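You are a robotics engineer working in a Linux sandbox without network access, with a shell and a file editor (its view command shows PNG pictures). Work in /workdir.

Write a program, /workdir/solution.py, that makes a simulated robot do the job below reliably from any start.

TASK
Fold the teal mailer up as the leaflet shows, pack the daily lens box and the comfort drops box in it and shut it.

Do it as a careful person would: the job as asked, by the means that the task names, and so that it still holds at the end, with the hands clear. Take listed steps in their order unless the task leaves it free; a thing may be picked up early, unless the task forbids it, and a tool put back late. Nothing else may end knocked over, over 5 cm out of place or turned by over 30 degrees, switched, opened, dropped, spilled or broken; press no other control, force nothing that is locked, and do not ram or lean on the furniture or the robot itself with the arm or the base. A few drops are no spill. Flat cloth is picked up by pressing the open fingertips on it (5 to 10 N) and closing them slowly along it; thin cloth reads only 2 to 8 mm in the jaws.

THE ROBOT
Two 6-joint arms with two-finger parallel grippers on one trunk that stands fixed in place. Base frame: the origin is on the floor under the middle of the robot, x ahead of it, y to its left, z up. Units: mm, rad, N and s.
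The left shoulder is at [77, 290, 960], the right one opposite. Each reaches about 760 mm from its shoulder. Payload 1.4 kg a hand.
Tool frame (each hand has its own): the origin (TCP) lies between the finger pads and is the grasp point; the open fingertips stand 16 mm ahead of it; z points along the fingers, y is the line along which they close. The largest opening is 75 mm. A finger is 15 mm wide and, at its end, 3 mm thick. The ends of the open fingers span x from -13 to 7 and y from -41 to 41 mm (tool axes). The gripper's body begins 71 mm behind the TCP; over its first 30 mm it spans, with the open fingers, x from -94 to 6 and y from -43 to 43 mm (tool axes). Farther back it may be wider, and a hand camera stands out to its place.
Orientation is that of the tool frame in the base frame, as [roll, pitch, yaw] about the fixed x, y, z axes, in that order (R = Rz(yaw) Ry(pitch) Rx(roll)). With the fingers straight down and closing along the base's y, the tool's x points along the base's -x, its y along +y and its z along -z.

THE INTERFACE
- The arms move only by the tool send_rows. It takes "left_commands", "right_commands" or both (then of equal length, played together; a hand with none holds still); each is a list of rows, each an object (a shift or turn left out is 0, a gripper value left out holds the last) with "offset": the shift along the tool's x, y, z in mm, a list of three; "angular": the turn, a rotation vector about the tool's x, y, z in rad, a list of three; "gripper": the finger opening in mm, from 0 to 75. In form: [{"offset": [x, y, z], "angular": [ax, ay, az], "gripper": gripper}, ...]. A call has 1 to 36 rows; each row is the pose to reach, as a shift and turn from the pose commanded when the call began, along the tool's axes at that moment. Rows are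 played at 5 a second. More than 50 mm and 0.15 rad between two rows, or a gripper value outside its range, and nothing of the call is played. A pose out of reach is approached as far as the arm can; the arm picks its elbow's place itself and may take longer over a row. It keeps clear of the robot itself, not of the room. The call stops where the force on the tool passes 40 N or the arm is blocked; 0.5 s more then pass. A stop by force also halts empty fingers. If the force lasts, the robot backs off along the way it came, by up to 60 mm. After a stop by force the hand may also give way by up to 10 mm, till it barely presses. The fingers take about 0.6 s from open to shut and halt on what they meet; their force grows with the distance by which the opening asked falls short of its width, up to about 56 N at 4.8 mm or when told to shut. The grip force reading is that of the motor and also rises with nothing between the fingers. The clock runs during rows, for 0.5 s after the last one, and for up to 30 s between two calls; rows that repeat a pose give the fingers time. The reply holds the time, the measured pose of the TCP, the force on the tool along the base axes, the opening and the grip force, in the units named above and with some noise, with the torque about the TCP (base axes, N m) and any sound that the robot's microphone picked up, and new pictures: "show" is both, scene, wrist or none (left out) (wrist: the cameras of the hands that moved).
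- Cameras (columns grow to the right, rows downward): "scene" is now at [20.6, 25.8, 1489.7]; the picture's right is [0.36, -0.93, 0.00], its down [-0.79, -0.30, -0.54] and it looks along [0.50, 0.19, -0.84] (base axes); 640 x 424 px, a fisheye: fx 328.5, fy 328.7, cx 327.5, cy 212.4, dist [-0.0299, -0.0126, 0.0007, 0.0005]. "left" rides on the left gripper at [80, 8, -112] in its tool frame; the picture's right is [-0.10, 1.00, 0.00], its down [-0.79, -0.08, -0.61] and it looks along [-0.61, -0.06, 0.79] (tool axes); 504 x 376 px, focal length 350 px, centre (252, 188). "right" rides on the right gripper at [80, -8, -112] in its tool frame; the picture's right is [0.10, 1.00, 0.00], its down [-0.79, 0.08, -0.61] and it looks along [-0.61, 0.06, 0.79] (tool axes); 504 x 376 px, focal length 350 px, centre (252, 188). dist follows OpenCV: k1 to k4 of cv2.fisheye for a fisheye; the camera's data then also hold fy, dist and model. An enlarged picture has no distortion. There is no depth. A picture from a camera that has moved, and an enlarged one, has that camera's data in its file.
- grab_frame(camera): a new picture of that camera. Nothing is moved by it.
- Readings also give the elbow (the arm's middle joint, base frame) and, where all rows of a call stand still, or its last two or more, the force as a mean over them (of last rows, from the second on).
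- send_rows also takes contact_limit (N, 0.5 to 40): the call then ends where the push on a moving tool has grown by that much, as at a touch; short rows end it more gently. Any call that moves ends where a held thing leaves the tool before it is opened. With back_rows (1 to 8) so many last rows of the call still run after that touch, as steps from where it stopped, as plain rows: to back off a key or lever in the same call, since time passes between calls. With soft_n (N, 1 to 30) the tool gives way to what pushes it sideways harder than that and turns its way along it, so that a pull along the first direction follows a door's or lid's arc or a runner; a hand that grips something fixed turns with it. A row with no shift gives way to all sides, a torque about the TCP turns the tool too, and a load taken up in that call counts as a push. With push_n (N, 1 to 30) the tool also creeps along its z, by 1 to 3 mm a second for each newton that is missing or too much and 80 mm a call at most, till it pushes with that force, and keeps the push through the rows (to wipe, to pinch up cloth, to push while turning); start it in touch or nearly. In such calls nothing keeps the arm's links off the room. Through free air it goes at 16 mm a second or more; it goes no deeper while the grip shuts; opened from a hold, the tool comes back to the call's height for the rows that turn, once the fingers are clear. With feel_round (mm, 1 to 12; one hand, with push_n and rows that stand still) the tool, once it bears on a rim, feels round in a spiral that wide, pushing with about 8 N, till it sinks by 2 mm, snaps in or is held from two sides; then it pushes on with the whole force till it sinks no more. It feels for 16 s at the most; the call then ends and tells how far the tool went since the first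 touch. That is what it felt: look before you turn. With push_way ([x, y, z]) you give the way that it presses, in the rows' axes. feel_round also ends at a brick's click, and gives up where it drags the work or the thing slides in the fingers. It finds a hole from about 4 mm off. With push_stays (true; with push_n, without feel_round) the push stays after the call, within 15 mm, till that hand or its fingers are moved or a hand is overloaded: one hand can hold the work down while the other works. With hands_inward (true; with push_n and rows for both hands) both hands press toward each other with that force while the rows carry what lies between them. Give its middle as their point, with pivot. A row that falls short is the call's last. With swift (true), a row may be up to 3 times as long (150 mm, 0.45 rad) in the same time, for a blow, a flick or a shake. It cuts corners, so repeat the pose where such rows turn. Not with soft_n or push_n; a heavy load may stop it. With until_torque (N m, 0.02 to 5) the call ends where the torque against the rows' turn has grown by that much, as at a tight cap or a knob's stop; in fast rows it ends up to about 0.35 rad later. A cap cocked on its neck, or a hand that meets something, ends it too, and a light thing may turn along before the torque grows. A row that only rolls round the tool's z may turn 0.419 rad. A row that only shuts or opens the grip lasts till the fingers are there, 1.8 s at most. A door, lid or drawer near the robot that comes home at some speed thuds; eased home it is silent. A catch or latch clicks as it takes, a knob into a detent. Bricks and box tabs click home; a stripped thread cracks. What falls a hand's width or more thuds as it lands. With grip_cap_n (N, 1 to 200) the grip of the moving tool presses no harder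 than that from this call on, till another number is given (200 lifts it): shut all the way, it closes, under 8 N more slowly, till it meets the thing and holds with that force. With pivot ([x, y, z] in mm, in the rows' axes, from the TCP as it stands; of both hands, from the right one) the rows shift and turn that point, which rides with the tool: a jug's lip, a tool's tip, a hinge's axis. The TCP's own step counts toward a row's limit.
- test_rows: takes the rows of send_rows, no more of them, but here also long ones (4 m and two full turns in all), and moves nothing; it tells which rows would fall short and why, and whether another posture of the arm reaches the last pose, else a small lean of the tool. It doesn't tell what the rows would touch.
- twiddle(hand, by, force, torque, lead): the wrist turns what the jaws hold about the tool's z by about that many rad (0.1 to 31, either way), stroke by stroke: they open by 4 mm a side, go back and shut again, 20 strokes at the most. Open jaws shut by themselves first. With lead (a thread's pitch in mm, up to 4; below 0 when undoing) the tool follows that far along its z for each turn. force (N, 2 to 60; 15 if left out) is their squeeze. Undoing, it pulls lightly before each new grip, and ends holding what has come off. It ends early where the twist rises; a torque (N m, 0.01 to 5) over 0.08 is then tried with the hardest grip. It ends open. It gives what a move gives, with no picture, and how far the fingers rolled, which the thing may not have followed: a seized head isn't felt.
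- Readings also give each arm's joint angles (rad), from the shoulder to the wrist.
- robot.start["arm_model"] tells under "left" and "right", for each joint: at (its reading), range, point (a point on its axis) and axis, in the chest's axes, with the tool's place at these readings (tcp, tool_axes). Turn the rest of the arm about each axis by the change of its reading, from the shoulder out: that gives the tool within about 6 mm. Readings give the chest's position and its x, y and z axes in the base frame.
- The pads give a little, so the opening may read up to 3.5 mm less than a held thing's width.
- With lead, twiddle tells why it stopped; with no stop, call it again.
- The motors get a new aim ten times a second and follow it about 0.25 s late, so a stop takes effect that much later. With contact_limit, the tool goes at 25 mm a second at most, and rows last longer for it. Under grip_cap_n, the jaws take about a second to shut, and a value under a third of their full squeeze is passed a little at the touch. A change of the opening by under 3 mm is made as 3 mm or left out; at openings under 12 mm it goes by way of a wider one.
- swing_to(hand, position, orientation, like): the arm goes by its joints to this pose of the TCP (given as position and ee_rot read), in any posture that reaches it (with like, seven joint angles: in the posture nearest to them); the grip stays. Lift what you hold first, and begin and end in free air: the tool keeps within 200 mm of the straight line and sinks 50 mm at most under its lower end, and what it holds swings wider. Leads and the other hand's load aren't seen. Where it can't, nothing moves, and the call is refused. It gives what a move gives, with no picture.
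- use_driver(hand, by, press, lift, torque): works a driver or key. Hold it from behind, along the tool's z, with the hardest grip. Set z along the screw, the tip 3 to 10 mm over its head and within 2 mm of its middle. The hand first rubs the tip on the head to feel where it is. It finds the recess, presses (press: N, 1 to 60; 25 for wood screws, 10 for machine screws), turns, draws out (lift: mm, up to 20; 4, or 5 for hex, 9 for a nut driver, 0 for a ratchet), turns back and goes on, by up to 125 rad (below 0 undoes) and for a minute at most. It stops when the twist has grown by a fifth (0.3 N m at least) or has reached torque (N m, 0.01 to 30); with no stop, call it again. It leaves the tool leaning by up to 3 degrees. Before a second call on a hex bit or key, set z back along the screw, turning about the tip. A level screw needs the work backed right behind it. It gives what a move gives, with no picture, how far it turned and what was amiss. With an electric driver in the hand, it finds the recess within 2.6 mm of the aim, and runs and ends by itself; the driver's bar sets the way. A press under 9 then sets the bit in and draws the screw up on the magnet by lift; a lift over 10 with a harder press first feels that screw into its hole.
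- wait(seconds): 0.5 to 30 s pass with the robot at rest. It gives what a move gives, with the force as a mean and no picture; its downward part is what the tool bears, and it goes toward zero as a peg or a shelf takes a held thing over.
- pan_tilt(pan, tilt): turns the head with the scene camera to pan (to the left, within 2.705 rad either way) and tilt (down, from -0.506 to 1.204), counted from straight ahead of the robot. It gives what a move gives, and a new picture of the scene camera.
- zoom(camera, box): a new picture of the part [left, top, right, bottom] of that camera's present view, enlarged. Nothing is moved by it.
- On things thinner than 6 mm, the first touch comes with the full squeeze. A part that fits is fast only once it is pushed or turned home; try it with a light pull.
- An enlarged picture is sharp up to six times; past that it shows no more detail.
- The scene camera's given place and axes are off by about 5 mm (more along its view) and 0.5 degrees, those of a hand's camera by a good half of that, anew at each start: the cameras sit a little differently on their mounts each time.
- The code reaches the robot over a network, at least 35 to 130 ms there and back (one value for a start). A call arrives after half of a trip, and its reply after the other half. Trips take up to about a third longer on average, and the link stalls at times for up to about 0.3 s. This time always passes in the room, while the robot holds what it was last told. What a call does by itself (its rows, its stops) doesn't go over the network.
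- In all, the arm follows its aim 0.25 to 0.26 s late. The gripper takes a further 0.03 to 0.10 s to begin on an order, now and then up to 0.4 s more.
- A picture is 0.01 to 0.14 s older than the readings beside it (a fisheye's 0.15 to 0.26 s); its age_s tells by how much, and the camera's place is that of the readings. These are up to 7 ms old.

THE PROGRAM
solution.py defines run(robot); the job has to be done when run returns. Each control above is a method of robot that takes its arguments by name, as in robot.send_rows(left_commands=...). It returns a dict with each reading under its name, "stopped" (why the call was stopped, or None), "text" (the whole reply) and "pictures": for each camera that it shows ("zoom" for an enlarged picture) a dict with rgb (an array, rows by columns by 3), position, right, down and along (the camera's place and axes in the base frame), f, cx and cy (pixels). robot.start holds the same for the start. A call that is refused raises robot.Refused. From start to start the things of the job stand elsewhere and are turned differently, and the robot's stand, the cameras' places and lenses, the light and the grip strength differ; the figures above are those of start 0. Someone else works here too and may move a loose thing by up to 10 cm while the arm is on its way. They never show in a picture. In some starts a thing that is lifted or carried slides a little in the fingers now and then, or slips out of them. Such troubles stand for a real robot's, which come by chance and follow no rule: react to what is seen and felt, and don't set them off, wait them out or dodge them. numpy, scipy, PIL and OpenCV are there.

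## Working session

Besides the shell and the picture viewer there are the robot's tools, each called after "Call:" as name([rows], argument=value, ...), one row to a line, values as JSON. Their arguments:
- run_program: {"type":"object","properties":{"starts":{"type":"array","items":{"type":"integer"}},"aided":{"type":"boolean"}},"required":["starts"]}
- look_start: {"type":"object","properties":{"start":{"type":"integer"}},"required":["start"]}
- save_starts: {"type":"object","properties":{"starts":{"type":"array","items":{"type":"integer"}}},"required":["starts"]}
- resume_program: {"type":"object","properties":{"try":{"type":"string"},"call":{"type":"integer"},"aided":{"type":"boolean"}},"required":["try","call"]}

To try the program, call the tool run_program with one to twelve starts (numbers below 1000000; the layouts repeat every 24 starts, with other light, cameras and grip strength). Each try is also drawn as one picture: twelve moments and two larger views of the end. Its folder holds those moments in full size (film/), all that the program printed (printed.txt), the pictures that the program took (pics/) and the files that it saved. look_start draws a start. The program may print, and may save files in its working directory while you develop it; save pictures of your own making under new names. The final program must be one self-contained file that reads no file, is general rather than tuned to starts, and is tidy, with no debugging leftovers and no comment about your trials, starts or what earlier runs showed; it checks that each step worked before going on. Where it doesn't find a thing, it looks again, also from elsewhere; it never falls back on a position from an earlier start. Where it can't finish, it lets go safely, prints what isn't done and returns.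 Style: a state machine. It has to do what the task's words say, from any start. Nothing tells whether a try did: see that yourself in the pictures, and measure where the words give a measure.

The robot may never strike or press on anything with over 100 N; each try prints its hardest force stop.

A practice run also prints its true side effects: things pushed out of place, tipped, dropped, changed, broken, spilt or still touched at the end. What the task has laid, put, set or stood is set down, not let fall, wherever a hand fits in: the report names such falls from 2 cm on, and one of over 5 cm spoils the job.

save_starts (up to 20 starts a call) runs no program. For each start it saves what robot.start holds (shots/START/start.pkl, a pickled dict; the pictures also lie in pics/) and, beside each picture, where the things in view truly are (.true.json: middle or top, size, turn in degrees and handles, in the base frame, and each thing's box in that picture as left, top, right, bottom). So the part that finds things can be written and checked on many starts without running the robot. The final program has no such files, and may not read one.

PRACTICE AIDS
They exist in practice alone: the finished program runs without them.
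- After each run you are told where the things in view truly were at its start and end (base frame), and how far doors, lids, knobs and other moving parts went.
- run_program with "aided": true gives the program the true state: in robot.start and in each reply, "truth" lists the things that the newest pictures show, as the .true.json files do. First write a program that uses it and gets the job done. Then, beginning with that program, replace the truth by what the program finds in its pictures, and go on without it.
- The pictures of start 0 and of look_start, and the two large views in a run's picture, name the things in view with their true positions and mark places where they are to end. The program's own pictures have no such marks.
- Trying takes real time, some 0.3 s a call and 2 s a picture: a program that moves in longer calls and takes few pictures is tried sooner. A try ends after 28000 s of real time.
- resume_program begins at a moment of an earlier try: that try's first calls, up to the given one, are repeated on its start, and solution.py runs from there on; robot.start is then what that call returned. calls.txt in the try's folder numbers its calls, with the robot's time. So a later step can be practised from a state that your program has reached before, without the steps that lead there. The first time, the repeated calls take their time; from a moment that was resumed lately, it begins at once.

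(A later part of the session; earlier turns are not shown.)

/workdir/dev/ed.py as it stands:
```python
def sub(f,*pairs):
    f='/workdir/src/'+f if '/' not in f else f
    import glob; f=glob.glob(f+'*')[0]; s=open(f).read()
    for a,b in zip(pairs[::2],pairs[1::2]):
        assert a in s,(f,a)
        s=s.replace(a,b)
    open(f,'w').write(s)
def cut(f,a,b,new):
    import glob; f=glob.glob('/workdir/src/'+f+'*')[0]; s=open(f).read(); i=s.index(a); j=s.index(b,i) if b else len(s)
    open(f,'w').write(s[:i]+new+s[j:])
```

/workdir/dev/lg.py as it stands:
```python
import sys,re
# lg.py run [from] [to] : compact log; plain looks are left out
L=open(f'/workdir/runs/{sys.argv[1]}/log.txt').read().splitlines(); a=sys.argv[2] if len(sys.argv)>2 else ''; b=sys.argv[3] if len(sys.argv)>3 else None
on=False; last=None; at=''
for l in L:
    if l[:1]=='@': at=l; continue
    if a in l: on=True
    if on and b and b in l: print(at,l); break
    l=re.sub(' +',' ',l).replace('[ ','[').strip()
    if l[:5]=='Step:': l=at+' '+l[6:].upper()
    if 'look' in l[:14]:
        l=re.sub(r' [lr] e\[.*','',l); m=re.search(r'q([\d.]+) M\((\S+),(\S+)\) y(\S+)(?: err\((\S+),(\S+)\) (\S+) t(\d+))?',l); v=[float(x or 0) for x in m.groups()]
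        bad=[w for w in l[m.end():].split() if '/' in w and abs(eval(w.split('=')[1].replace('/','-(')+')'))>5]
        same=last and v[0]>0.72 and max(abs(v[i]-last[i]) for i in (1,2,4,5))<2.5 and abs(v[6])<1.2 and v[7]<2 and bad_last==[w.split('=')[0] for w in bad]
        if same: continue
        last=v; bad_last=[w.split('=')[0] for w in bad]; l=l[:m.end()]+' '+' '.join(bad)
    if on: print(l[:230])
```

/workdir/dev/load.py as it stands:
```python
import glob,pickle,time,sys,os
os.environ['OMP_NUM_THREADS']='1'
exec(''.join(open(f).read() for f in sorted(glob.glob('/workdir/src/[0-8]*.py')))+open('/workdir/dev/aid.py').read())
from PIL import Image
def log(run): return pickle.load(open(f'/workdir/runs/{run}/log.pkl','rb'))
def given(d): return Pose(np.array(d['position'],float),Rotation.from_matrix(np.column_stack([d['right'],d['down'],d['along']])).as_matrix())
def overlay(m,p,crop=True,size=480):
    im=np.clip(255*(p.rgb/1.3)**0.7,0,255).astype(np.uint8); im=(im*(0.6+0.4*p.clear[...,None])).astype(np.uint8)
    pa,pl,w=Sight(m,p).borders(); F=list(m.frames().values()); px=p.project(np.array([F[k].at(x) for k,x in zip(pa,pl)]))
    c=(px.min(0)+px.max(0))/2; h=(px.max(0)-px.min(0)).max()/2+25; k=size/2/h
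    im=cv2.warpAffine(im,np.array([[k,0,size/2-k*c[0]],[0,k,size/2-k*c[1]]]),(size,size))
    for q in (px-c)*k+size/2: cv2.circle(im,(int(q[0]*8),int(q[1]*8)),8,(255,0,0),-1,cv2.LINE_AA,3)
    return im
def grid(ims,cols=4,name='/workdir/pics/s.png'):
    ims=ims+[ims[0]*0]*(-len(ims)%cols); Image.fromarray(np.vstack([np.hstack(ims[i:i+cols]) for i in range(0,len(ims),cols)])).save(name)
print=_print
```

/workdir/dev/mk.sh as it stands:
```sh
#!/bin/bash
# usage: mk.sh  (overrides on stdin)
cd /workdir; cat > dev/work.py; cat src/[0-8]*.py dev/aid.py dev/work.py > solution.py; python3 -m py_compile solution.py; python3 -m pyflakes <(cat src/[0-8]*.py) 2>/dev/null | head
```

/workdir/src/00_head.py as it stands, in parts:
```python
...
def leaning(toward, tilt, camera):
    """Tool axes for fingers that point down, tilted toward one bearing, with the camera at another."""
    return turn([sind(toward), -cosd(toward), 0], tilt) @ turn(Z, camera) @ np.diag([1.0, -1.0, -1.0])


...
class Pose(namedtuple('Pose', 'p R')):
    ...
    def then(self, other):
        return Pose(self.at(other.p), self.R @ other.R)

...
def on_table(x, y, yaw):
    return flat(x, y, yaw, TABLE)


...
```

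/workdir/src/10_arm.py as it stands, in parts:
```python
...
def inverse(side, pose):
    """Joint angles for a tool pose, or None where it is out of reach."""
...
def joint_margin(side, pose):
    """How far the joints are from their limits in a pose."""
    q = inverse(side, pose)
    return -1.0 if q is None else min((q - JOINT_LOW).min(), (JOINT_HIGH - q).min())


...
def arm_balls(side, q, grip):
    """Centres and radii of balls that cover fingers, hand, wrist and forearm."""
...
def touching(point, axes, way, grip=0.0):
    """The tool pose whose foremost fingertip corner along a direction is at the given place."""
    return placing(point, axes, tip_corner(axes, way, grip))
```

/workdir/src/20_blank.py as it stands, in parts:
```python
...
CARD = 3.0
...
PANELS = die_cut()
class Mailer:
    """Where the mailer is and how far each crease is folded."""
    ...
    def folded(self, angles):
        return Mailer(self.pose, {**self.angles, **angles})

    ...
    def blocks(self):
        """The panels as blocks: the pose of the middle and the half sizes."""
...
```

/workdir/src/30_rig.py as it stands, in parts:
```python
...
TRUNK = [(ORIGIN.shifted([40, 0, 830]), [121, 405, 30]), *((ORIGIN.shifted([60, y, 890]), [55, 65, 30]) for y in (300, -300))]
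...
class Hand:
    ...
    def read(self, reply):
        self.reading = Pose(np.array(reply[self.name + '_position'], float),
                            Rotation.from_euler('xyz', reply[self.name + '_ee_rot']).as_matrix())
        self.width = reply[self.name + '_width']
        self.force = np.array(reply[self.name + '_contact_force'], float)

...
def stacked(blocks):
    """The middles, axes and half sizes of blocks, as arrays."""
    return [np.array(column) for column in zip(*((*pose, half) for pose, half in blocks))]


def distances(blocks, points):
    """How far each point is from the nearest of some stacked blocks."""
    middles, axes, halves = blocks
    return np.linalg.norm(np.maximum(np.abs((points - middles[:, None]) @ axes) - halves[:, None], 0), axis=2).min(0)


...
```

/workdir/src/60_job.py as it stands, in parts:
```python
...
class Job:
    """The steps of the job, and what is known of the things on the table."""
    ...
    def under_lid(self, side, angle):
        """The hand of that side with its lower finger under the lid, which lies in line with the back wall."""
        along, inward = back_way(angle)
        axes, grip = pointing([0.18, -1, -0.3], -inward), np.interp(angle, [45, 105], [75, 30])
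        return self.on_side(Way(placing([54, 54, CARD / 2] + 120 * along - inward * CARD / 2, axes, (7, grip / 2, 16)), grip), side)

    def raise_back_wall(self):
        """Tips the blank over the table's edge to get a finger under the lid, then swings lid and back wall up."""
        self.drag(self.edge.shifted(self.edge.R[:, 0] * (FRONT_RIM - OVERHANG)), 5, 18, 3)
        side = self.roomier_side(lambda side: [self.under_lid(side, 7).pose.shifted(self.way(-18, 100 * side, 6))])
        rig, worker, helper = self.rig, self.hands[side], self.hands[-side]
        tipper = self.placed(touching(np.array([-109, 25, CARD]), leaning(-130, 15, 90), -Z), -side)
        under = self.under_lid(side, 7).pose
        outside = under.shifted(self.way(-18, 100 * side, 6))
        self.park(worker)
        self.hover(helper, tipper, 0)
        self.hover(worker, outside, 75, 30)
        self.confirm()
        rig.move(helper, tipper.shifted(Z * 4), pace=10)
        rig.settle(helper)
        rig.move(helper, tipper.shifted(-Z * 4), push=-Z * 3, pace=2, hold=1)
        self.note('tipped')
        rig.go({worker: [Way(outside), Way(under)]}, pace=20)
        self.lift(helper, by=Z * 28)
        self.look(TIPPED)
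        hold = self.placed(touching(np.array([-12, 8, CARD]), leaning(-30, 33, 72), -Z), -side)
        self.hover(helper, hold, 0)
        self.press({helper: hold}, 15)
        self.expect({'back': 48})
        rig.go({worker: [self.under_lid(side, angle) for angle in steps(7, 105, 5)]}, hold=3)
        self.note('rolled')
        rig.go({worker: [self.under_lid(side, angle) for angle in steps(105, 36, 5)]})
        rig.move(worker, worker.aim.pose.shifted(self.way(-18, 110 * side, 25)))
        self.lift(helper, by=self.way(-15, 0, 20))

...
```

```bash
cd /workdir; cat > /tmp/a.py <<'E'
exec(open('/workdir/dev/load.py').read())
res=[]; J=Job.__new__(Job); S=[]
for e,y in combinations((215,315),(-60,60)):
    J.mailer=Mailer(on_table(e+88,y,0)); W=[]
    for a in (7,60,105):
        w=J.under_lid(-1,a); W.append(arm_balls(-1,inverse(-1,w.pose),w.grip))
    S.append((J.mailer.pose,stacked([b for a in (60,108) for b,n in zip(J.mailer.folded({'back':a,'lid':-6}).blocks(),PANELS) if n in('back','lid','tuck',('wing',1),('back ear',1))]),np.vstack([w[0] for w in W]),np.concatenate([w[1] for w in W])))
for toward,tilt,cam,u,v in [*combinations((-90,-70,-50,-30),(20,26,33,40),(50,72,90,110,130),(-12,-25),(8,40))]:
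    ax=leaning(toward,tilt,cam); jm=9; cl=lid=ot=99
    for M,B,c2,r2 in S:
        for dz in (0,22):
            P=M.then(touching(np.array([u,v,CARD+dz]),ax,-Z)); j=joint_margin(1,P); jm=min(jm,j)
            if j<0: break
            c,r=arm_balls(1,inverse(1,P),0); cl=min(cl,(distances(stacked(TRUNK),c)-r).min())
            if dz==0: lid=min(lid,(distances(B,c)-r).min()); ot=min(ot,(np.linalg.norm(c[:,None]-c2,axis=2)-r[:,None]-r2).min())
    res.append((round(min(jm*100,cl,lid*1.5,ot*.5)),toward,tilt,cam,u,v,round(float(jm),2),round(cl),round(lid),round(ot)))
for r in sorted(res)[::-1][:8]+[r for r in res if r[1:6]==(-30,33,72,-12,8)]: print(r)
E
python3 /tmp/a.py
```

```text
(22, -30, 40, 110, -12, 40, 0.33, 22, 26, 48)
(22, -50, 40, 90, -12, 40, 0.26, 30, 15, 57)
(22, -50, 33, 72, -12, 40, 0.33, 24, 15, 48)
(21, -50, 40, 90, -25, 40, 0.22, 21, 28, 63)
(20, -30, 33, 110, -25, 40, 0.41, 26, 20, 40)
(19, -50, 40, 90, -25, 8, 0.32, 21, 30, 38)
(18, -50, 40, 110, -25, 8, 0.35, 35, 12, 37)
(18, -50, 26, 72, -25, 40, 0.42, 19, 12, 42)
(11, -30, 33, 72, -12, 8, 0.5, 11, 43, 27)
```

```bash
cd /workdir; cat > /tmp/e.py <<'E'
exec(open('/workdir/dev/ed.py').read())
sub('60',"leaning(-130, 15, 90)","leaning(-140, 27, 105)","np.array([-12, 8, CARD]), leaning(-30, 33, 72)","np.array([-15, 30, CARD]), leaning(-32, 37, 105)")
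E
python3 /tmp/e.py; dev/mk.sh <<'E'
STOP=['roll']
E
(timeout 280 python3 dev/mock2.py 3 6 > /tmp/m1.txt 2>&1 &  timeout 280 python3 dev/mock2.py 11 7 > /tmp/m2.txt 2>&1; wait); cat /tmp/m1.txt /tmp/m2.txt | cut -c1-400
```

```text
3 19 steps 790 s; cpu 9 ['Done: the mailer is folded, packed and shut.'] ['Done: the mailer is folded, packed and shut.'] {}
6 18 steps 774 s; cpu 8 ['Done: the mailer is folded, packed and shut.'] ['Done: the mailer is folded, packed and shut.'] {}
11 19 steps 794 s; cpu 9 ['Done: the mailer is folded, packed and shut.'] ['Done: the mailer is folded, packed and shut.'] {}
7 18 steps 774 s; cpu 8 ['Done: the mailer is folded, packed and shut.'] ['Done: the mailer is folded, packed and shut.'] {}
```

```bash
cd /workdir; tar czf backup/src_060.tgz src dev; dev/mk.sh <<'E'
TRIES_A_STEP=2
E
```

```text
(no output)
```

Call:
run_program(starts=[0,1,3,11], aided=true)

```text
start 0: the program ran to its end; ended at 815 s after 922 calls; force stops 1, the hardest at 40 N; side effects: none; picture: runs/060_start0/film.png
truly, at the start (base frame, mm): teal mailer middle [461.0, -58.0, 741.0], turned -86.0 degrees; daily lens box middle [450.0, 282.0, 750.0], turned 140.0 degrees; teal mailer inside top [465.0, -57.0, 743.0], turned -86.0 degrees; comfort drops box middle [468.0, -362.0, 749.0], turned -164.0 degrees; teal mailer left front ear middle [370.0, 45.0, 741.0], turned to -0.0 degrees (shut 90.0, open 0.0); teal mailer left inner wall middle [448.0, 131.0, 741.0], turned to 0.0 degrees (shut 90.0, open 0.0); teal mailer left wall top middle [450.0, 97.0, 741.0], turned to 0.0 degrees (shut 90.0, open 0.0); teal mailer left outer wall middle [453.0, 62.0, 741.0], turned to -0.0 degrees (shut 90.0, open 0.0); teal mailer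 front wall middle [376.0, -63.0, 741.0], turned to 0.0 degrees (shut 90.0, open 0.0); teal mailer left back ear middle [537.0, 56.0, 741.0], turned to 0.0 degrees (shut 90.0, open 0.0); mailing box middle [617.0, -518.0, 770.0], turned 155.0 degrees; teal mailer back wall middle [546.0, -52.0, 741.0], turned to -0.0 degrees (shut 90.0, open 0.0); teal mailer right front ear middle [384.0, -172.0, 741.0], turned to -0.0 degrees (shut 90.0, open 0.0); teal mailer left lid wing middle [623.0, 53.0, 741.0], turned to 0.0 degrees (shut 90.0, open 0.0); teal mailer right inner wall middle [473.0, -246.0, 741.0], turned to 0.0 degrees (shut 90.0, open 0.0); teal mailer right outer wall middle [469.0, -177.0, 741.0], turned to -0.0 degrees (shut 90.0, open 0.0)
truly, at the end (base frame, mm): teal mailer middle [385.0, -51.0, 741.0], turned -91.0 degrees; daily lens box middle [428.0, 360.0, 750.0], turned 143.0 degrees; teal mailer inside top [389.0, -51.0, 743.0], turned -91.0 degrees; comfort drops box middle [378.0, -434.0, 749.0], turned -180.0 degrees; teal mailer right inner wall middle [383.0, -240.0, 742.0], turned to 0.2 degrees (shut 90.0, open 0.0); teal mailer right wall top middle [383.0, -205.0, 742.0], turned to -0.1 degrees (shut 90.0, open 0.0); teal mailer right outer wall middle [384.0, -171.0, 742.0], turned to 0.3 degrees (shut 90.0, open 0.0); teal mailer right lid wing middle [485.0, -152.0, 847.0], turned to 0.0 degrees (shut 90.0, open 0.0); teal mailer right back ear middle [429.0, -139.0, 779.0], turned to 83.5 degrees (shut 90.0, open 0.0); mailing box middle [617.0, -518.0, 770.0], turned 155.0 degrees; teal mailer left wall top middle [386.0, 99.0, 761.0], turned to 77.4 degrees (shut 90.0, open 0.0); orange t-shirt middle [652.0, 387.0, 768.0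], its own corners (two of the hem, then the upper outer ends) [[589.0, 405.0, 742.0], [618.0, 318.0, 742.0], [648.0, 291.0, 741.0], [608.0, 469.0, 741.0]], the middle of its top edge [752.0, 366.0, 742.0], 20% lying open
truly, parts that move: teal mailer left front ear turns from 90 (shut) to 0 (open) degrees: -0 at the start, -30.7 to 154.6 on the way, 91.1 at the end; teal mailer left inner wall turns from 90 (shut) to 0 (open) degrees: 0 at the start, 0 to 125.9 on the way, 99.4 at the end; teal mailer left wall top turns from 90 (shut) to 0 (open) degrees: 0 at the start, 0 to 81.8 on the way, 77.4 at the end; teal mailer left outer wall turns from 90 (shut) to 0 (open) degrees: -0 at the start, -0.1 to 90.8 on the way, 14 at the end; teal mailer front wall turns from 90 (shut) to 0 (open) degrees: 0 at the start, -3.3 to 147.7 on the way, 86 at the end; teal mailer left back ear turns from 90 (shut) to 0 (open) degrees: 0 at the start, -1.1 to 147.6 on the way, 88.3 at the end; teal mailer back wall turns from 90 (shut) to 0 (open) degrees: -0 at the start, -0.4 to 103.2 on the way, 64.8 at the end; teal mailer right front ear turns from 90 (shut) to 0 (open) degrees: -0 at the start, -30.7 to 155.1 on the way, 67.4 at the end
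Trouble: the daily lens box is not where it was
Trouble: a move was stopped: stopped in row 3 (right hand): the force on the tool passed its limit at 40 N (the readings are from after the stop); the commanded
Not done: roll the left side wall in and what comes after it.

start 1: the program ran to its end; ended at 744 s after 879 calls; force stops 1, the hardest at 42 N; side effects: none; picture: runs/060_start1/film.png
truly, at the start (base frame, mm): teal mailer middle [483.0, -112.0, 741.0], turned -118.0 degrees; daily lens box middle [498.0, 208.0, 750.0], turned 85.0 degrees; teal mailer inside top [487.0, -114.0, 743.0], turned -118.0 degrees; comfort drops box middle [438.0, -487.0, 749.0], turned -11.0 degrees; teal mailer right front ear middle [358.0, -169.0, 741.0], turned to -0.0 degrees (shut 90.0, open 0.0); teal mailer right wall top middle [411.0, -249.0, 741.0], turned to 0.0 degrees (shut 90.0, open 0.0); teal mailer right inner wall middle [395.0, -279.0, 741.0], turned to 0.0 degrees (shut 90.0, open 0.0); teal mailer right outer wall middle [427.0, -218.0, 741.0], turned to -0.0 degrees (shut 90.0, open 0.0); teal mailer front wall middle [408.0, -72.0, 741.0], turned to 0.0 degrees (shut 90.0, open 0.0); teal mailer right back ear middle [507.0, -247.0, 741.0], turned to 0.0 degrees (shut 90.0, open 0.0); teal mailer back wall middle [559.0, -152.0, 741.0], turned to -0.0 degrees (shut 90.0, open 0.0); teal mailer right lid wing middle [586.0, -280.0, 741.0], turned to 0.0 degrees (shut 90.0, open 0.0); teal mailer left front ear middle [460.0, 23.0, 741.0], turned to -0.0 degrees (shut 90.0, open 0.0); teal mailer left outer wall middle [539.0, -6.0, 741.0], turned to -0.0 degrees (shut 90.0, open 0.0); teal mailer lid middle [633.0, -191.0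, 741.0], turned to -0.0 degrees (shut 90.0, open 0.0); orange t-shirt middle [652.0, 337.0, 768.0], its own corners (two of the hem, then the upper outer ends) [[589.0, 355.0, 742.0], [618.0, 268.0, 742.0], [648.0, 241.0, 741.0], [608.0, 419.0, 741.0]], the middle of its top edge [752.0, 316.0, 742.0], 20% lying open
truly, at the end (base frame, mm): teal mailer middle [377.0, -62.0, 741.0], turned -85.0 degrees; daily lens box middle [372.0, 340.0, 750.0], turned -179.0 degrees; teal mailer inside top [381.0, -62.0, 743.0], turned -85.0 degrees; comfort drops box middle [438.0, -487.0, 749.0], turned -11.0 degrees; teal mailer right inner wall middle [393.0, -251.0, 742.0], turned to 0.2 degrees (shut 90.0, open 0.0); teal mailer right wall top middle [390.0, -217.0, 742.0], turned to -0.3 degrees (shut 90.0, open 0.0); teal mailer right front ear middle [351.0, -152.0, 774.0], turned to 85.2 degrees (shut 90.0, open 0.0); teal mailer right outer wall middle [387.0, -182.0, 742.0], turned to 0.3 degrees (shut 90.0, open 0.0); teal mailer right lid wing middle [483.0, -154.0, 848.0], turned to 0.0 degrees (shut 90.0, open 0.0); teal mailer right back ear middle [427.0, -144.0, 778.0], turned to 87.3 degrees (shut 90.0, open 0.0); teal mailer front wall middle [320.0, -67.0, 773.0], turned to 84.3 degrees (shut 90.0, open 0.0); orange t-shirt middle [652.0, 337.0, 768.0], its own corners (two of the hem, then the upper outer ends) [[589.0, 355.0, 742.0], [618.0, 268.0, 742.0], [648.0, 241.0, 741.0], [608.0, 419.0, 741.0]], the middle of its top edge [752.0, 316.0, 742.0], 20% lying open; teal mailer left inner wall middle [367.0, 52.0, 803.0], turned to 64.6 degrees (shut 90.0, open 0.0)
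truly, parts that move: teal mailer right front ear turns from 90 (shut) to 0 (open) degrees: -0 at the start, -12.7 to 158.2 on the way, 85.2 at the end; teal mailer right wall top turns from 90 (shut) to 0 (open) degrees: 0 at the start, -0.3 to 0.3 on the way, -0.3 at the end; teal mailer right inner wall turns from 90 (shut) to 0 (open) degrees: 0 at the start, 0 to 0.3 on the way, 0.2 at the end; teal mailer right outer wall turns from 90 (shut) to 0 (open) degrees: -0 at the start, -0 to 4.6 on the way, 0.3 at the end; teal mailer front wall turns from 90 (shut) to 0 (open) degrees: 0 at the start, -3.2 to 141 on the way, 84.3 at the end; teal mailer right back ear turns from 90 (shut) to 0 (open) degrees: 0 at the start, -5.6 to 152.8 on the way, 87.3 at the end; teal mailer back wall turns from 90 (shut) to 0 (open) degrees: -0 at the start, -0.5 to 101.6 on the way, 67.3 at the end; teal mailer right lid wing turns from 90 (shut) to 0 (open) degrees: 0 at the start, 0 to 0 on the way, 0 at the end
Trouble: a move would fall short: left hand would fall short: row 2, 3, 4, 5 (row 2: the arm would meet the robot's body; short by 3.0 mm and 0.0 rad; no clear 
Trouble: a move was stopped: stopped in row 1 (right hand): the force on the tool passed its limit at 42 N (the readings are from after the stop); the commanded
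Not done: roll the left side wall in and what comes after it.

start 3: the program ran to its end; ended at 862 s after 926 calls; force stops 2, the hardest at 45 N; side effects: none; picture: runs/060_start3/film.png
truly, at the start (base frame, mm): teal mailer middle [421.0, -84.0, 741.0], turned -86.0 degrees; daily lens box middle [383.0, 257.0, 750.0], turned -1.0 degrees; teal mailer inside top [425.0, -84.0, 743.0], turned -86.0 degrees; comfort drops box middle [427.0, -413.0, 749.0], turned 107.0 degrees; teal mailer right front ear middle [344.0, -198.0, 741.0], turned to -0.0 degrees (shut 90.0, open 0.0); teal mailer right outer wall middle [429.0, -204.0, 741.0], turned to -0.0 degrees (shut 90.0, open 0.0); teal mailer right wall top middle [431.0, -239.0, 741.0], turned to 0.0 degrees (shut 90.0, open 0.0); teal mailer left inner wall middle [409.0, 104.0, 741.0], turned to 0.0 degrees (shut 90.0, open 0.0); teal mailer right inner wall middle [434.0, -273.0, 741.0], turned to 0.0 degrees (shut 90.0, open 0.0); teal mailer left front ear middle [330.0, 19.0, 741.0], turned to -0.0 degrees (shut 90.0, open 0.0); teal mailer left wall top middle [411.0, 70.0, 741.0], turned to 0.0 degrees (shut 90.0, open 0.0); teal mailer left outer wall middle [413.0, 35.0, 741.0], turned to -0.0 degrees (shut 90.0, open 0.0); teal mailer front wall middle [336.0, -90.0, 741.0], turned to 0.0 degrees (shut 90.0, open 0.0); teal mailer right back ear middle [512.0, -187.0, 741.0], turned to 0.0 degrees (shut 90.0, open 0.0); teal mailer left back ear middle [498.0, 30.0, 741.0], turned to 0.0 degrees (shut 90.0, open 0.0); teal mailer back wall middle [507.0, -79.0, 741.0], turned to -0.0 degrees (shut 90.0, open 0.0)
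truly, at the end (base frame, mm): teal mailer middle [406.0, -52.0, 741.0], turned -90.0 degrees; daily lens box middle [364.0, 327.0, 750.0], turned 0.0 degrees; teal mailer inside top [410.0, -52.0, 743.0], turned -90.0 degrees; comfort drops box middle [364.0, -435.0, 749.0], turned 179.0 degrees; teal mailer right inner wall middle [404.0, -241.0, 742.0], turned to 0.2 degrees (shut 90.0, open 0.0); teal mailer right wall top middle [404.0, -207.0, 742.0], turned to -0.2 degrees (shut 90.0, open 0.0); orange t-shirt middle [602.0, 387.0, 768.0], its own corners (two of the hem, then the upper outer ends) [[539.0, 405.0, 742.0], [568.0, 318.0, 742.0], [598.0, 291.0, 741.0], [558.0, 469.0, 741.0]], the middle of its top edge [702.0, 366.0, 742.0], 20% lying open; teal mailer right outer wall middle [405.0, -172.0, 742.0], turned to 0.1 degrees (shut 90.0, open 0.0); teal mailer right lid wing middle [504.0, -153.0, 848.0], turned to 0.0 degrees (shut 90.0, open 0.0); teal mailer right back ear middle [449.0, -140.0, 778.0], turned to 84.8 degrees (shut 90.0, open 0.0); mailing box middle [631.0, -524.0, 770.0], turned -49.0 degrees; teal mailer left inner wall middle [407.0, 67.0, 805.0], turned to 6.8 degrees (shut 90.0, open 0.0); teal mailer left outer wall middle [407.0, 63.0, 758.0], turned to 31.7 degrees (shut 90.0, open 0.0); teal mailer front wall middle [349.0, -52.0, 773.0], turned to 85.7 degrees (shut 90.0, open 0.0)
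truly, parts that move: teal mailer right front ear turns from 90 (shut) to 0 (open) degrees: -0 at the start, -30.7 to 152.9 on the way, 77.4 at the end; teal mailer right outer wall turns from 90 (shut) to 0 (open) degrees: -0 at the start, -0.1 to 4.5 on the way, 0.1 at the end; teal mailer right wall top turns from 90 (shut) to 0 (open) degrees: 0 at the start, -0.2 to 0.3 on the way, -0.2 at the end; teal mailer left inner wall turns from 90 (shut) to 0 (open) degrees: 0 at the start, -30.7 to 108.7 on the way, 6.8 at the end; teal mailer right inner wall turns from 90 (shut) to 0 (open) degrees: 0 at the start, 0 to 0.2 on the way, 0.2 at the end; teal mailer left front ear turns from 90 (shut) to 0 (open) degrees: -0 at the start, -30.7 to 151.2 on the way, 83.7 at the end; teal mailer left wall top turns from 90 (shut) to 0 (open) degrees: 0 at the start, 0 to 153.8 on the way, 88.5 at the end; teal mailer left outer wall turns from 90 (shut) to 0 (open) degrees: -0 at the start, -0 to 91.5 on the way, 31.7 at the end
Trouble: a move was stopped: stopped in row 4 (right hand): the force on the tool passed its limit at 45 N (the readings are from after the stop); the commanded
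Trouble: a move was stopped: stopped in row 3 (left hand): the force on the tool passed its limit at 40 N (the readings are from after the stop); the commanded 
Trouble: a move would fall short: right hand would fall short: row 8 (row 8: the arm would meet the other arm; short by 9.0 mm and 0.0 rad; no clear posture rea
Not done: roll the left side wall in and what comes after it.

start 11: the program ran to its end; ended at 798 s after 950 calls; force stops 0; side effects: none; picture: runs/060_start11/film.png
truly, at the start (base frame, mm): teal mailer middle [413.0, 138.0, 741.0], turned -85.0 degrees; daily lens box middle [445.0, 401.0, 750.0], turned 125.0 degrees; teal mailer inside top [417.0, 139.0, 743.0], turned -85.0 degrees; comfort drops box middle [424.0, -233.0, 749.0], turned -119.0 degrees; teal mailer right front ear middle [339.0, 22.0, 741.0], turned to -0.0 degrees (shut 90.0, open 0.0); teal mailer right inner wall middle [430.0, -50.0, 741.0], turned to 0.0 degrees (shut 90.0, open 0.0); teal mailer right wall top middle [427.0, -16.0, 741.0], turned to 0.0 degrees (shut 90.0, open 0.0); teal mailer right outer wall middle [424.0, 19.0, 741.0], turned to -0.0 degrees (shut 90.0, open 0.0); teal mailer front wall middle [328.0, 131.0, 741.0], turned to 0.0 degrees (shut 90.0, open 0.0); teal mailer right back ear middle [506.0, 37.0, 741.0], turned to 0.0 degrees (shut 90.0, open 0.0); teal mailer left inner wall middle [396.0, 327.0, 741.0], turned to 0.0 degrees (shut 90.0, open 0.0); teal mailer left front ear middle [320.0, 239.0, 741.0], turned to -0.0 degrees (shut 90.0, open 0.0); teal mailer left wall top middle [399.0, 292.0, 741.0], turned to 0.0 degrees (shut 90.0, open 0.0); teal mailer back wall middle [498.0, 146.0, 741.0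], turned to -0.0 degrees (shut 90.0, open 0.0); teal mailer left outer wall middle [402.0, 258.0, 741.0], turned to -0.0 degrees (shut 90.0, open 0.0); teal mailer right lid wing middle [591.0, 53.0, 741.0], turned to 0.0 degrees (shut 90.0, open 0.0)
truly, at the end (base frame, mm): teal mailer middle [382.0, 45.0, 741.0], turned -85.0 degrees; daily lens box middle [349.0, 427.0, 750.0], turned 179.0 degrees; teal mailer inside top [386.0, 45.0, 743.0], turned -85.0 degrees; comfort drops box middle [335.0, -339.0, 749.0], turned 179.0 degrees; teal mailer left wall top middle [372.0, 177.0, 790.0], turned to 39.1 degrees (shut 90.0, open 0.0); teal mailer left inner wall middle [374.0, 150.0, 806.0], turned to 70.1 degrees (shut 90.0, open 0.0); teal mailer left lid wing middle [446.0, 150.0, 856.0], turned to 0.0 degrees (shut 90.0, open 0.0); teal mailer left outer wall middle [374.0, 155.0, 764.0], turned to 45.2 degrees (shut 90.0, open 0.0); orange t-shirt middle [602.0, 537.0, 768.0], its own corners (two of the hem, then the upper outer ends) [[539.0, 555.0, 742.0], [567.0, 468.0, 742.0], [598.0, 441.0, 741.0], [558.0, 619.0, 741.0]], the middle of its top edge [701.0, 516.0, 742.0], 20% lying open; teal mailer left back ear middle [411.0, 134.0, 775.0], turned to 86.2 degrees (shut 90.0, open 0.0); teal mailer right inner wall middle [397.0, -144.0, 743.0], turned to 0.0 degrees (shut 90.0, open 0.0); teal mailer right wall top middle [395.0, -110.0, 742.0], turned to 0.1 degrees (shut 90.0, open 0.0); teal mailer tuck flap middle [465.0, 51.0, 935.0], turned to -0.0 degrees (shut 90.0, open 0.0); mailing box middle [644.0, -346.0, 770.0], turned 11.0 degrees
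truly, parts that move: teal mailer right front ear turns from 90 (shut) to 0 (open) degrees: -0 at the start, -37.9 to 152.1 on the way, 84.6 at the end; teal mailer right inner wall turns from 90 (shut) to 0 (open) degrees: 0 at the start, 0 to 0 on the way, 0 at the end; teal mailer right wall top turns from 90 (shut) to 0 (open) degrees: 0 at the start, 0 to 0.1 on the way, 0.1 at the end; teal mailer right outer wall turns from 90 (shut) to 0 (open) degrees: -0 at the start, -0 to 7.3 on the way, 0.5 at the end; teal mailer front wall turns from 90 (shut) to 0 (open) degrees: 0 at the start, -3.4 to 149.3 on the way, 85.4 at the end; teal mailer right back ear turns from 90 (shut) to 0 (open) degrees: 0 at the start, -1.1 to 144.9 on the way, 83.4 at the end; teal mailer left inner wall turns from 90 (shut) to 0 (open) degrees: 0 at the start, 0 to 126.4 on the way, 70.1 at the end; teal mailer left front ear turns from 90 (shut) to 0 (open) degrees: -0 at the start, -37.9 to 154.9 on the way, 87 at the end
Trouble: the comfort drops box is not where it was
Trouble: the mailer cannot be made out
Trouble: the mailer cannot be made out
Trouble: the mailer cannot be made out
Trouble: the mailer cannot be made out
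Trouble: the mailer cannot be made out
Not done: roll the left side wall in and what comes after it.
```

```bash
cd /workdir && ls src dev && wc -l src/* && python3 dev/lg.py 060_start0 'roll the left' | head -80
```

```text
dev:
aid.py
aid_052.py
aid_old.py
at.py
c1.py
cal0.pkl
cal52.pkl
cl.py
core.py
e1.py
e10.py
e2.py
e3.py
e4.py
e5.py
e6.py
e7.py
e8.py
e9.py
ed.py
exp_common.py
feas.py
fix0.pkl
geo.py
kin.py
lg.py
lg.sh
lib0.py
load.py
mk.sh
mock.py
mock2.py
old
p1.py
p2.py
s1.py
s10.py
s2.py
s3.py
s4.py
s5.py
s6.py
s7.py
s8.py
s9.py
sh.py
t10.py
t11.py
t12.py
t13.py
t14.py
t15.py
t16.py
t2.py
t20.py
t21.py
t22.py
t23.py
t24.py
t25.py
t26.py
t27.py
t28.py
t29.py
t3.py
t30.py
t31.py
t4.py
t5.py
t6.py
t7.py
t8.py
t9.py
t_kin.py
v1.py
v2.py
v3.py
v4.py
v5.py
v6.py
v7.py
v8.py
v9.py
vis0.py
w_survey.py
work.py

src:
00_head.py
10_arm.py
20_blank.py
30_rig.py
40_vision.py
45_things.py
50_eyes.py
60_job.py
62_close.py
70_machine.py
  132 src/00_head.py
  114 src/10_arm.py
   76 src/20_blank.py
  306 src/30_rig.py
  191 src/40_vision.py
   78 src/45_things.py
  102 src/50_eyes.py
  600 src/60_job.py
  215 src/62_close.py
   87 src/70_machine.py
 1901 total
@603 [77] t=566.3 ROLL THE LEFT SIDE WALL IN
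. pinched r e[-1 0 0] F[1 0 2] w2.1
[79] under: M(385,-55,809) y-2 t17 Lbe=86 Lfe=90 Rbe=84 Rfe=85 back=65 front=55 | l e[-2 1 0] F[3 2 -2] w0.0 r e[-2 -4 0] F[2 1 -2] w2.1
[80] look q0.81 M(393,-53) y-2 err(6,1) -0.4 t0 Lo=0/12 Lt=0/7 Li=0/6
[81] 90: M(387,-54,742) y-2 t0 Lbe=87 Lfe=90 Li=5 Lo=85 Lt=5 Lw=4 Rbe=84 Rfe=85 back=65 front=87 | l e[2 0 1] F[1 0 1] w0.0 P[0 -1 -2] r e[-2 -5 0] F[-2 2 24] w2.1 P[0 0 -20]
[82] 180: M(387,-54,741) y-2 t0 Lbe=99 Lfe=92 Li=27 Lo=90 Lt=70 Lw=4 Rbe=84 Rfe=85 back=65 front=87 | l e[0 5 -1] F[0 2 9] w46.5 P[-1 -1 -3] r e[-2 -5 -1] F[0 2 23] w2.1 P[0 0 -20]
[83] look q0.88 M(393,-55) y-2 err(6,0) -0.4 t0 Lbe=88/100 Lo=71/91 Lt=60/70
[84] look q0.90 M(394,-57) y-1 err(5,-0) -0.1 t0 Lbe=88/100 Lo=71/90 Lt=64/71 Li=30/23 Rbe=85/92
[85] 215: M(390,-56,742) y-1 t0 Lbe=88 Lfe=90 Li=73 Lo=87 Lt=60 Rbe=92 Rfe=85 back=64 front=91 | l e[-3 -1 -3] F[0 -2 0] w42.9 P[1 1 -3] r e[18 0 12] F[-5 -3 30] w2.1 P[0 0 -14]
STOP stopped in row 5 (left hand): the held thing left the tool; the comman
[86] 250: M(394,-56,741) y-4 t0 Lbe=89 Lfe=90 Li=108 Lo=89 Lt=45 Rbe=89 Rfe=82 back=64 front=92 | l e[1 -2 3] F[-4 3 8] w29.1 r e[18 -1 11] F[1 1 32] w2.1 P[0 0 -14]
[87] shut: M(394,-56,741) y-4 t0 Lbe=90 Lfe=90 Li=125 Lo=90 Lt=52 Rbe=89 Rfe=82 back=64 front=92 | l e[2 0 4] F[-6 3 14] w10.2 r e[17 0 11] F[-1 -1 33] w2.1 P[0 0 -14]
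[88] pressed: M(395,-56,741) y-4 t0 Lbe=89 Lfe=90 Li=110 Lo=89 Lt=44 Rbe=88 Rfe=81 back=65 front=92 | l e[0 -10 6] F[-15 3 33] w31.2 P[0 0 -8] r e[18 0 11] F[2 -1 28] w2.1 P[0 0 -14]
STOP stopped in row 6 (left hand): the held thing left the tool; the comman
STOP stopped in row 3 (right hand): the force on the tool passed its limit
from [('roll_side_wall', 1595), ('lift', 1231), ('go', 482)]
Trouble: a move was stopped: stopped in row 3 (right hand): the force on the tool passed its limit at 40 N (the readings are from after the stop); the commanded pose is now the measured one
at l e[0 0 0] F[-1 0 0] w29.7 r e[0 0 0] F[-4 -1 20] w2.1
[89] trouble: M(387,-49,746) y1 t3 Lbe=88 Lfe=90 Li=92 Lo=88 Lt=46 Rbe=93 Rfe=87 Ro=3 back=64 front=92 | l e[0 0 0] F[-1 0 0] w29.7 r e[0 0 0] F[-4 -1 20] w2.1
[90] look q0.88 M(388,-50) y-3 err(6,1) 0.2 t0 Li=46/71 Rfe=85/78
[91] look q0.88 M(388,-51) y-3 err(6,0) 0.1 t0 Lt=62/40
@760 [94] t=685.4 ROLL THE LEFT SIDE WALL IN
[95] look q0.90 M(388,-51) y-3 err(6,0) -0.1 t0 Lfe=83/90 Li=47/71
. pinched r e[1 0 1] F[-3 -1 1] w2.1
[96] under: M(381,-57,808) y-4 t18 Lbe=83 Lfe=90 Li=71 Lo=52 Lt=40 Rbe=84 Rfe=78 back=64 front=55 | l e[-2 1 0] F[2 2 -3] w0.0 r e[-1 -5 1] F[2 0 -1] w2.1
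[97] look q0.87 M(389,-53) y-4 err(6,0) -0.9 t0 Lfe=83/90 Lt=61/40 Li=48/71
[98] 90: M(383,-53,742) y-3 t0 Lbe=83 Lfe=90 Li=71 Lo=52 Lt=40 Lw=4 Rbe=84 Rfe=78 back=64 front=87 | l e[0 -1 1] F[-1 0 -2] w0.0 P[0 0 -1] r e[-1 -2 0] F[-2 1 23] w2.1 P[0 0 -20]
[99] 180: M(383,-53,742) y-3 t0 Lbe=83 Lfe=90 Li=71 Lo=46 Lt=40 Lw=4 Rbe=84 Rfe=78 back=64 front=87 | l e[0 0 -1] F[-1 2 -1] w46.8 P[0 0 -1] r e[-1 -2 0] F[-1 1 22] w2.1 P[0 0 -20]
[100] look q0.92 M(391,-52) y-4 err(6,-1) -0.9 t0 Lfe=83/90 Lo=72/46 Lt=57/40 Li=30/71
[101] look q0.94 M(395,-52) y-5 err(6,1) -0.4 t0 Lfe=83/90 Lo=72/46 Lt=57/40 Li=30/71
[102] 215: M(393,-55,741) y-7 t0 Lbe=70 Lfe=87 Li=58 Lo=20 Lt=65 Rbe=88 Rfe=77 back=65 front=93 | l e[-9 25 -6] F[-6 10 15] w43.8 P[6 -8 -9] r e[15 -2 11] F[-5 -4 28] w2.1 P[0 0 -14]
STOP stopped in row 5 (left hand): the held thing left the tool; the comman
[103] 250: M(399,-56,741) y-10 t0 Lbe=89 Lfe=89 Li=85 Lo=8 Lt=81 Rbe=87 Rfe=75 back=66 front=93 | l e[-1 4 -1] F[0 0 3] w30.0 r e[15 -5 10] F[-2 -8 30] w2.1 P[0 0 -14]
[104] shut: M(399,-56,741) y-10 t0 Lbe=86 Lfe=88 Li=100 Lo=6 Lt=79 Rbe=87 Rfe=75 back=66 front=92 | l e[-2 -1 -1] F[1 -2 4] w2.1 r e[15 -4 10] F[-1 -7 33] w2.1 P[0 0 -14]
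[105] pressed: M(398,-55,741) y-10 t0 Lbe=86 Lfe=88 Li=101 Lo=8 Lt=78 Rbe=87 Rfe=75 back=66 front=92 | l e[-3 -3 1] F[-9 8 32] w2.4 P[0 0 -8] r e[15 -3 10] F[3 -7 28] w2.1 P[0 0 -14]
[106] look q0.89 M(393,-57) y-13 err(6,-0) -0.0 t0 Lt=31/77
@895 [109] t=790.4 BRING THE MAILER WITHIN REACH
[110] look q0.90 M(392,-58) y-13 err(5,-1) 0.0 t0 Li=45/100
. pinched r e[1 0 1] F[-1 0 0] w2.1
[111] look q0.94 M(390,-51) y-1 err(5,0) 0.3 t0 Lt=39/77
Not done: roll the left side wall in and what comes after it.
end t=814.4
```

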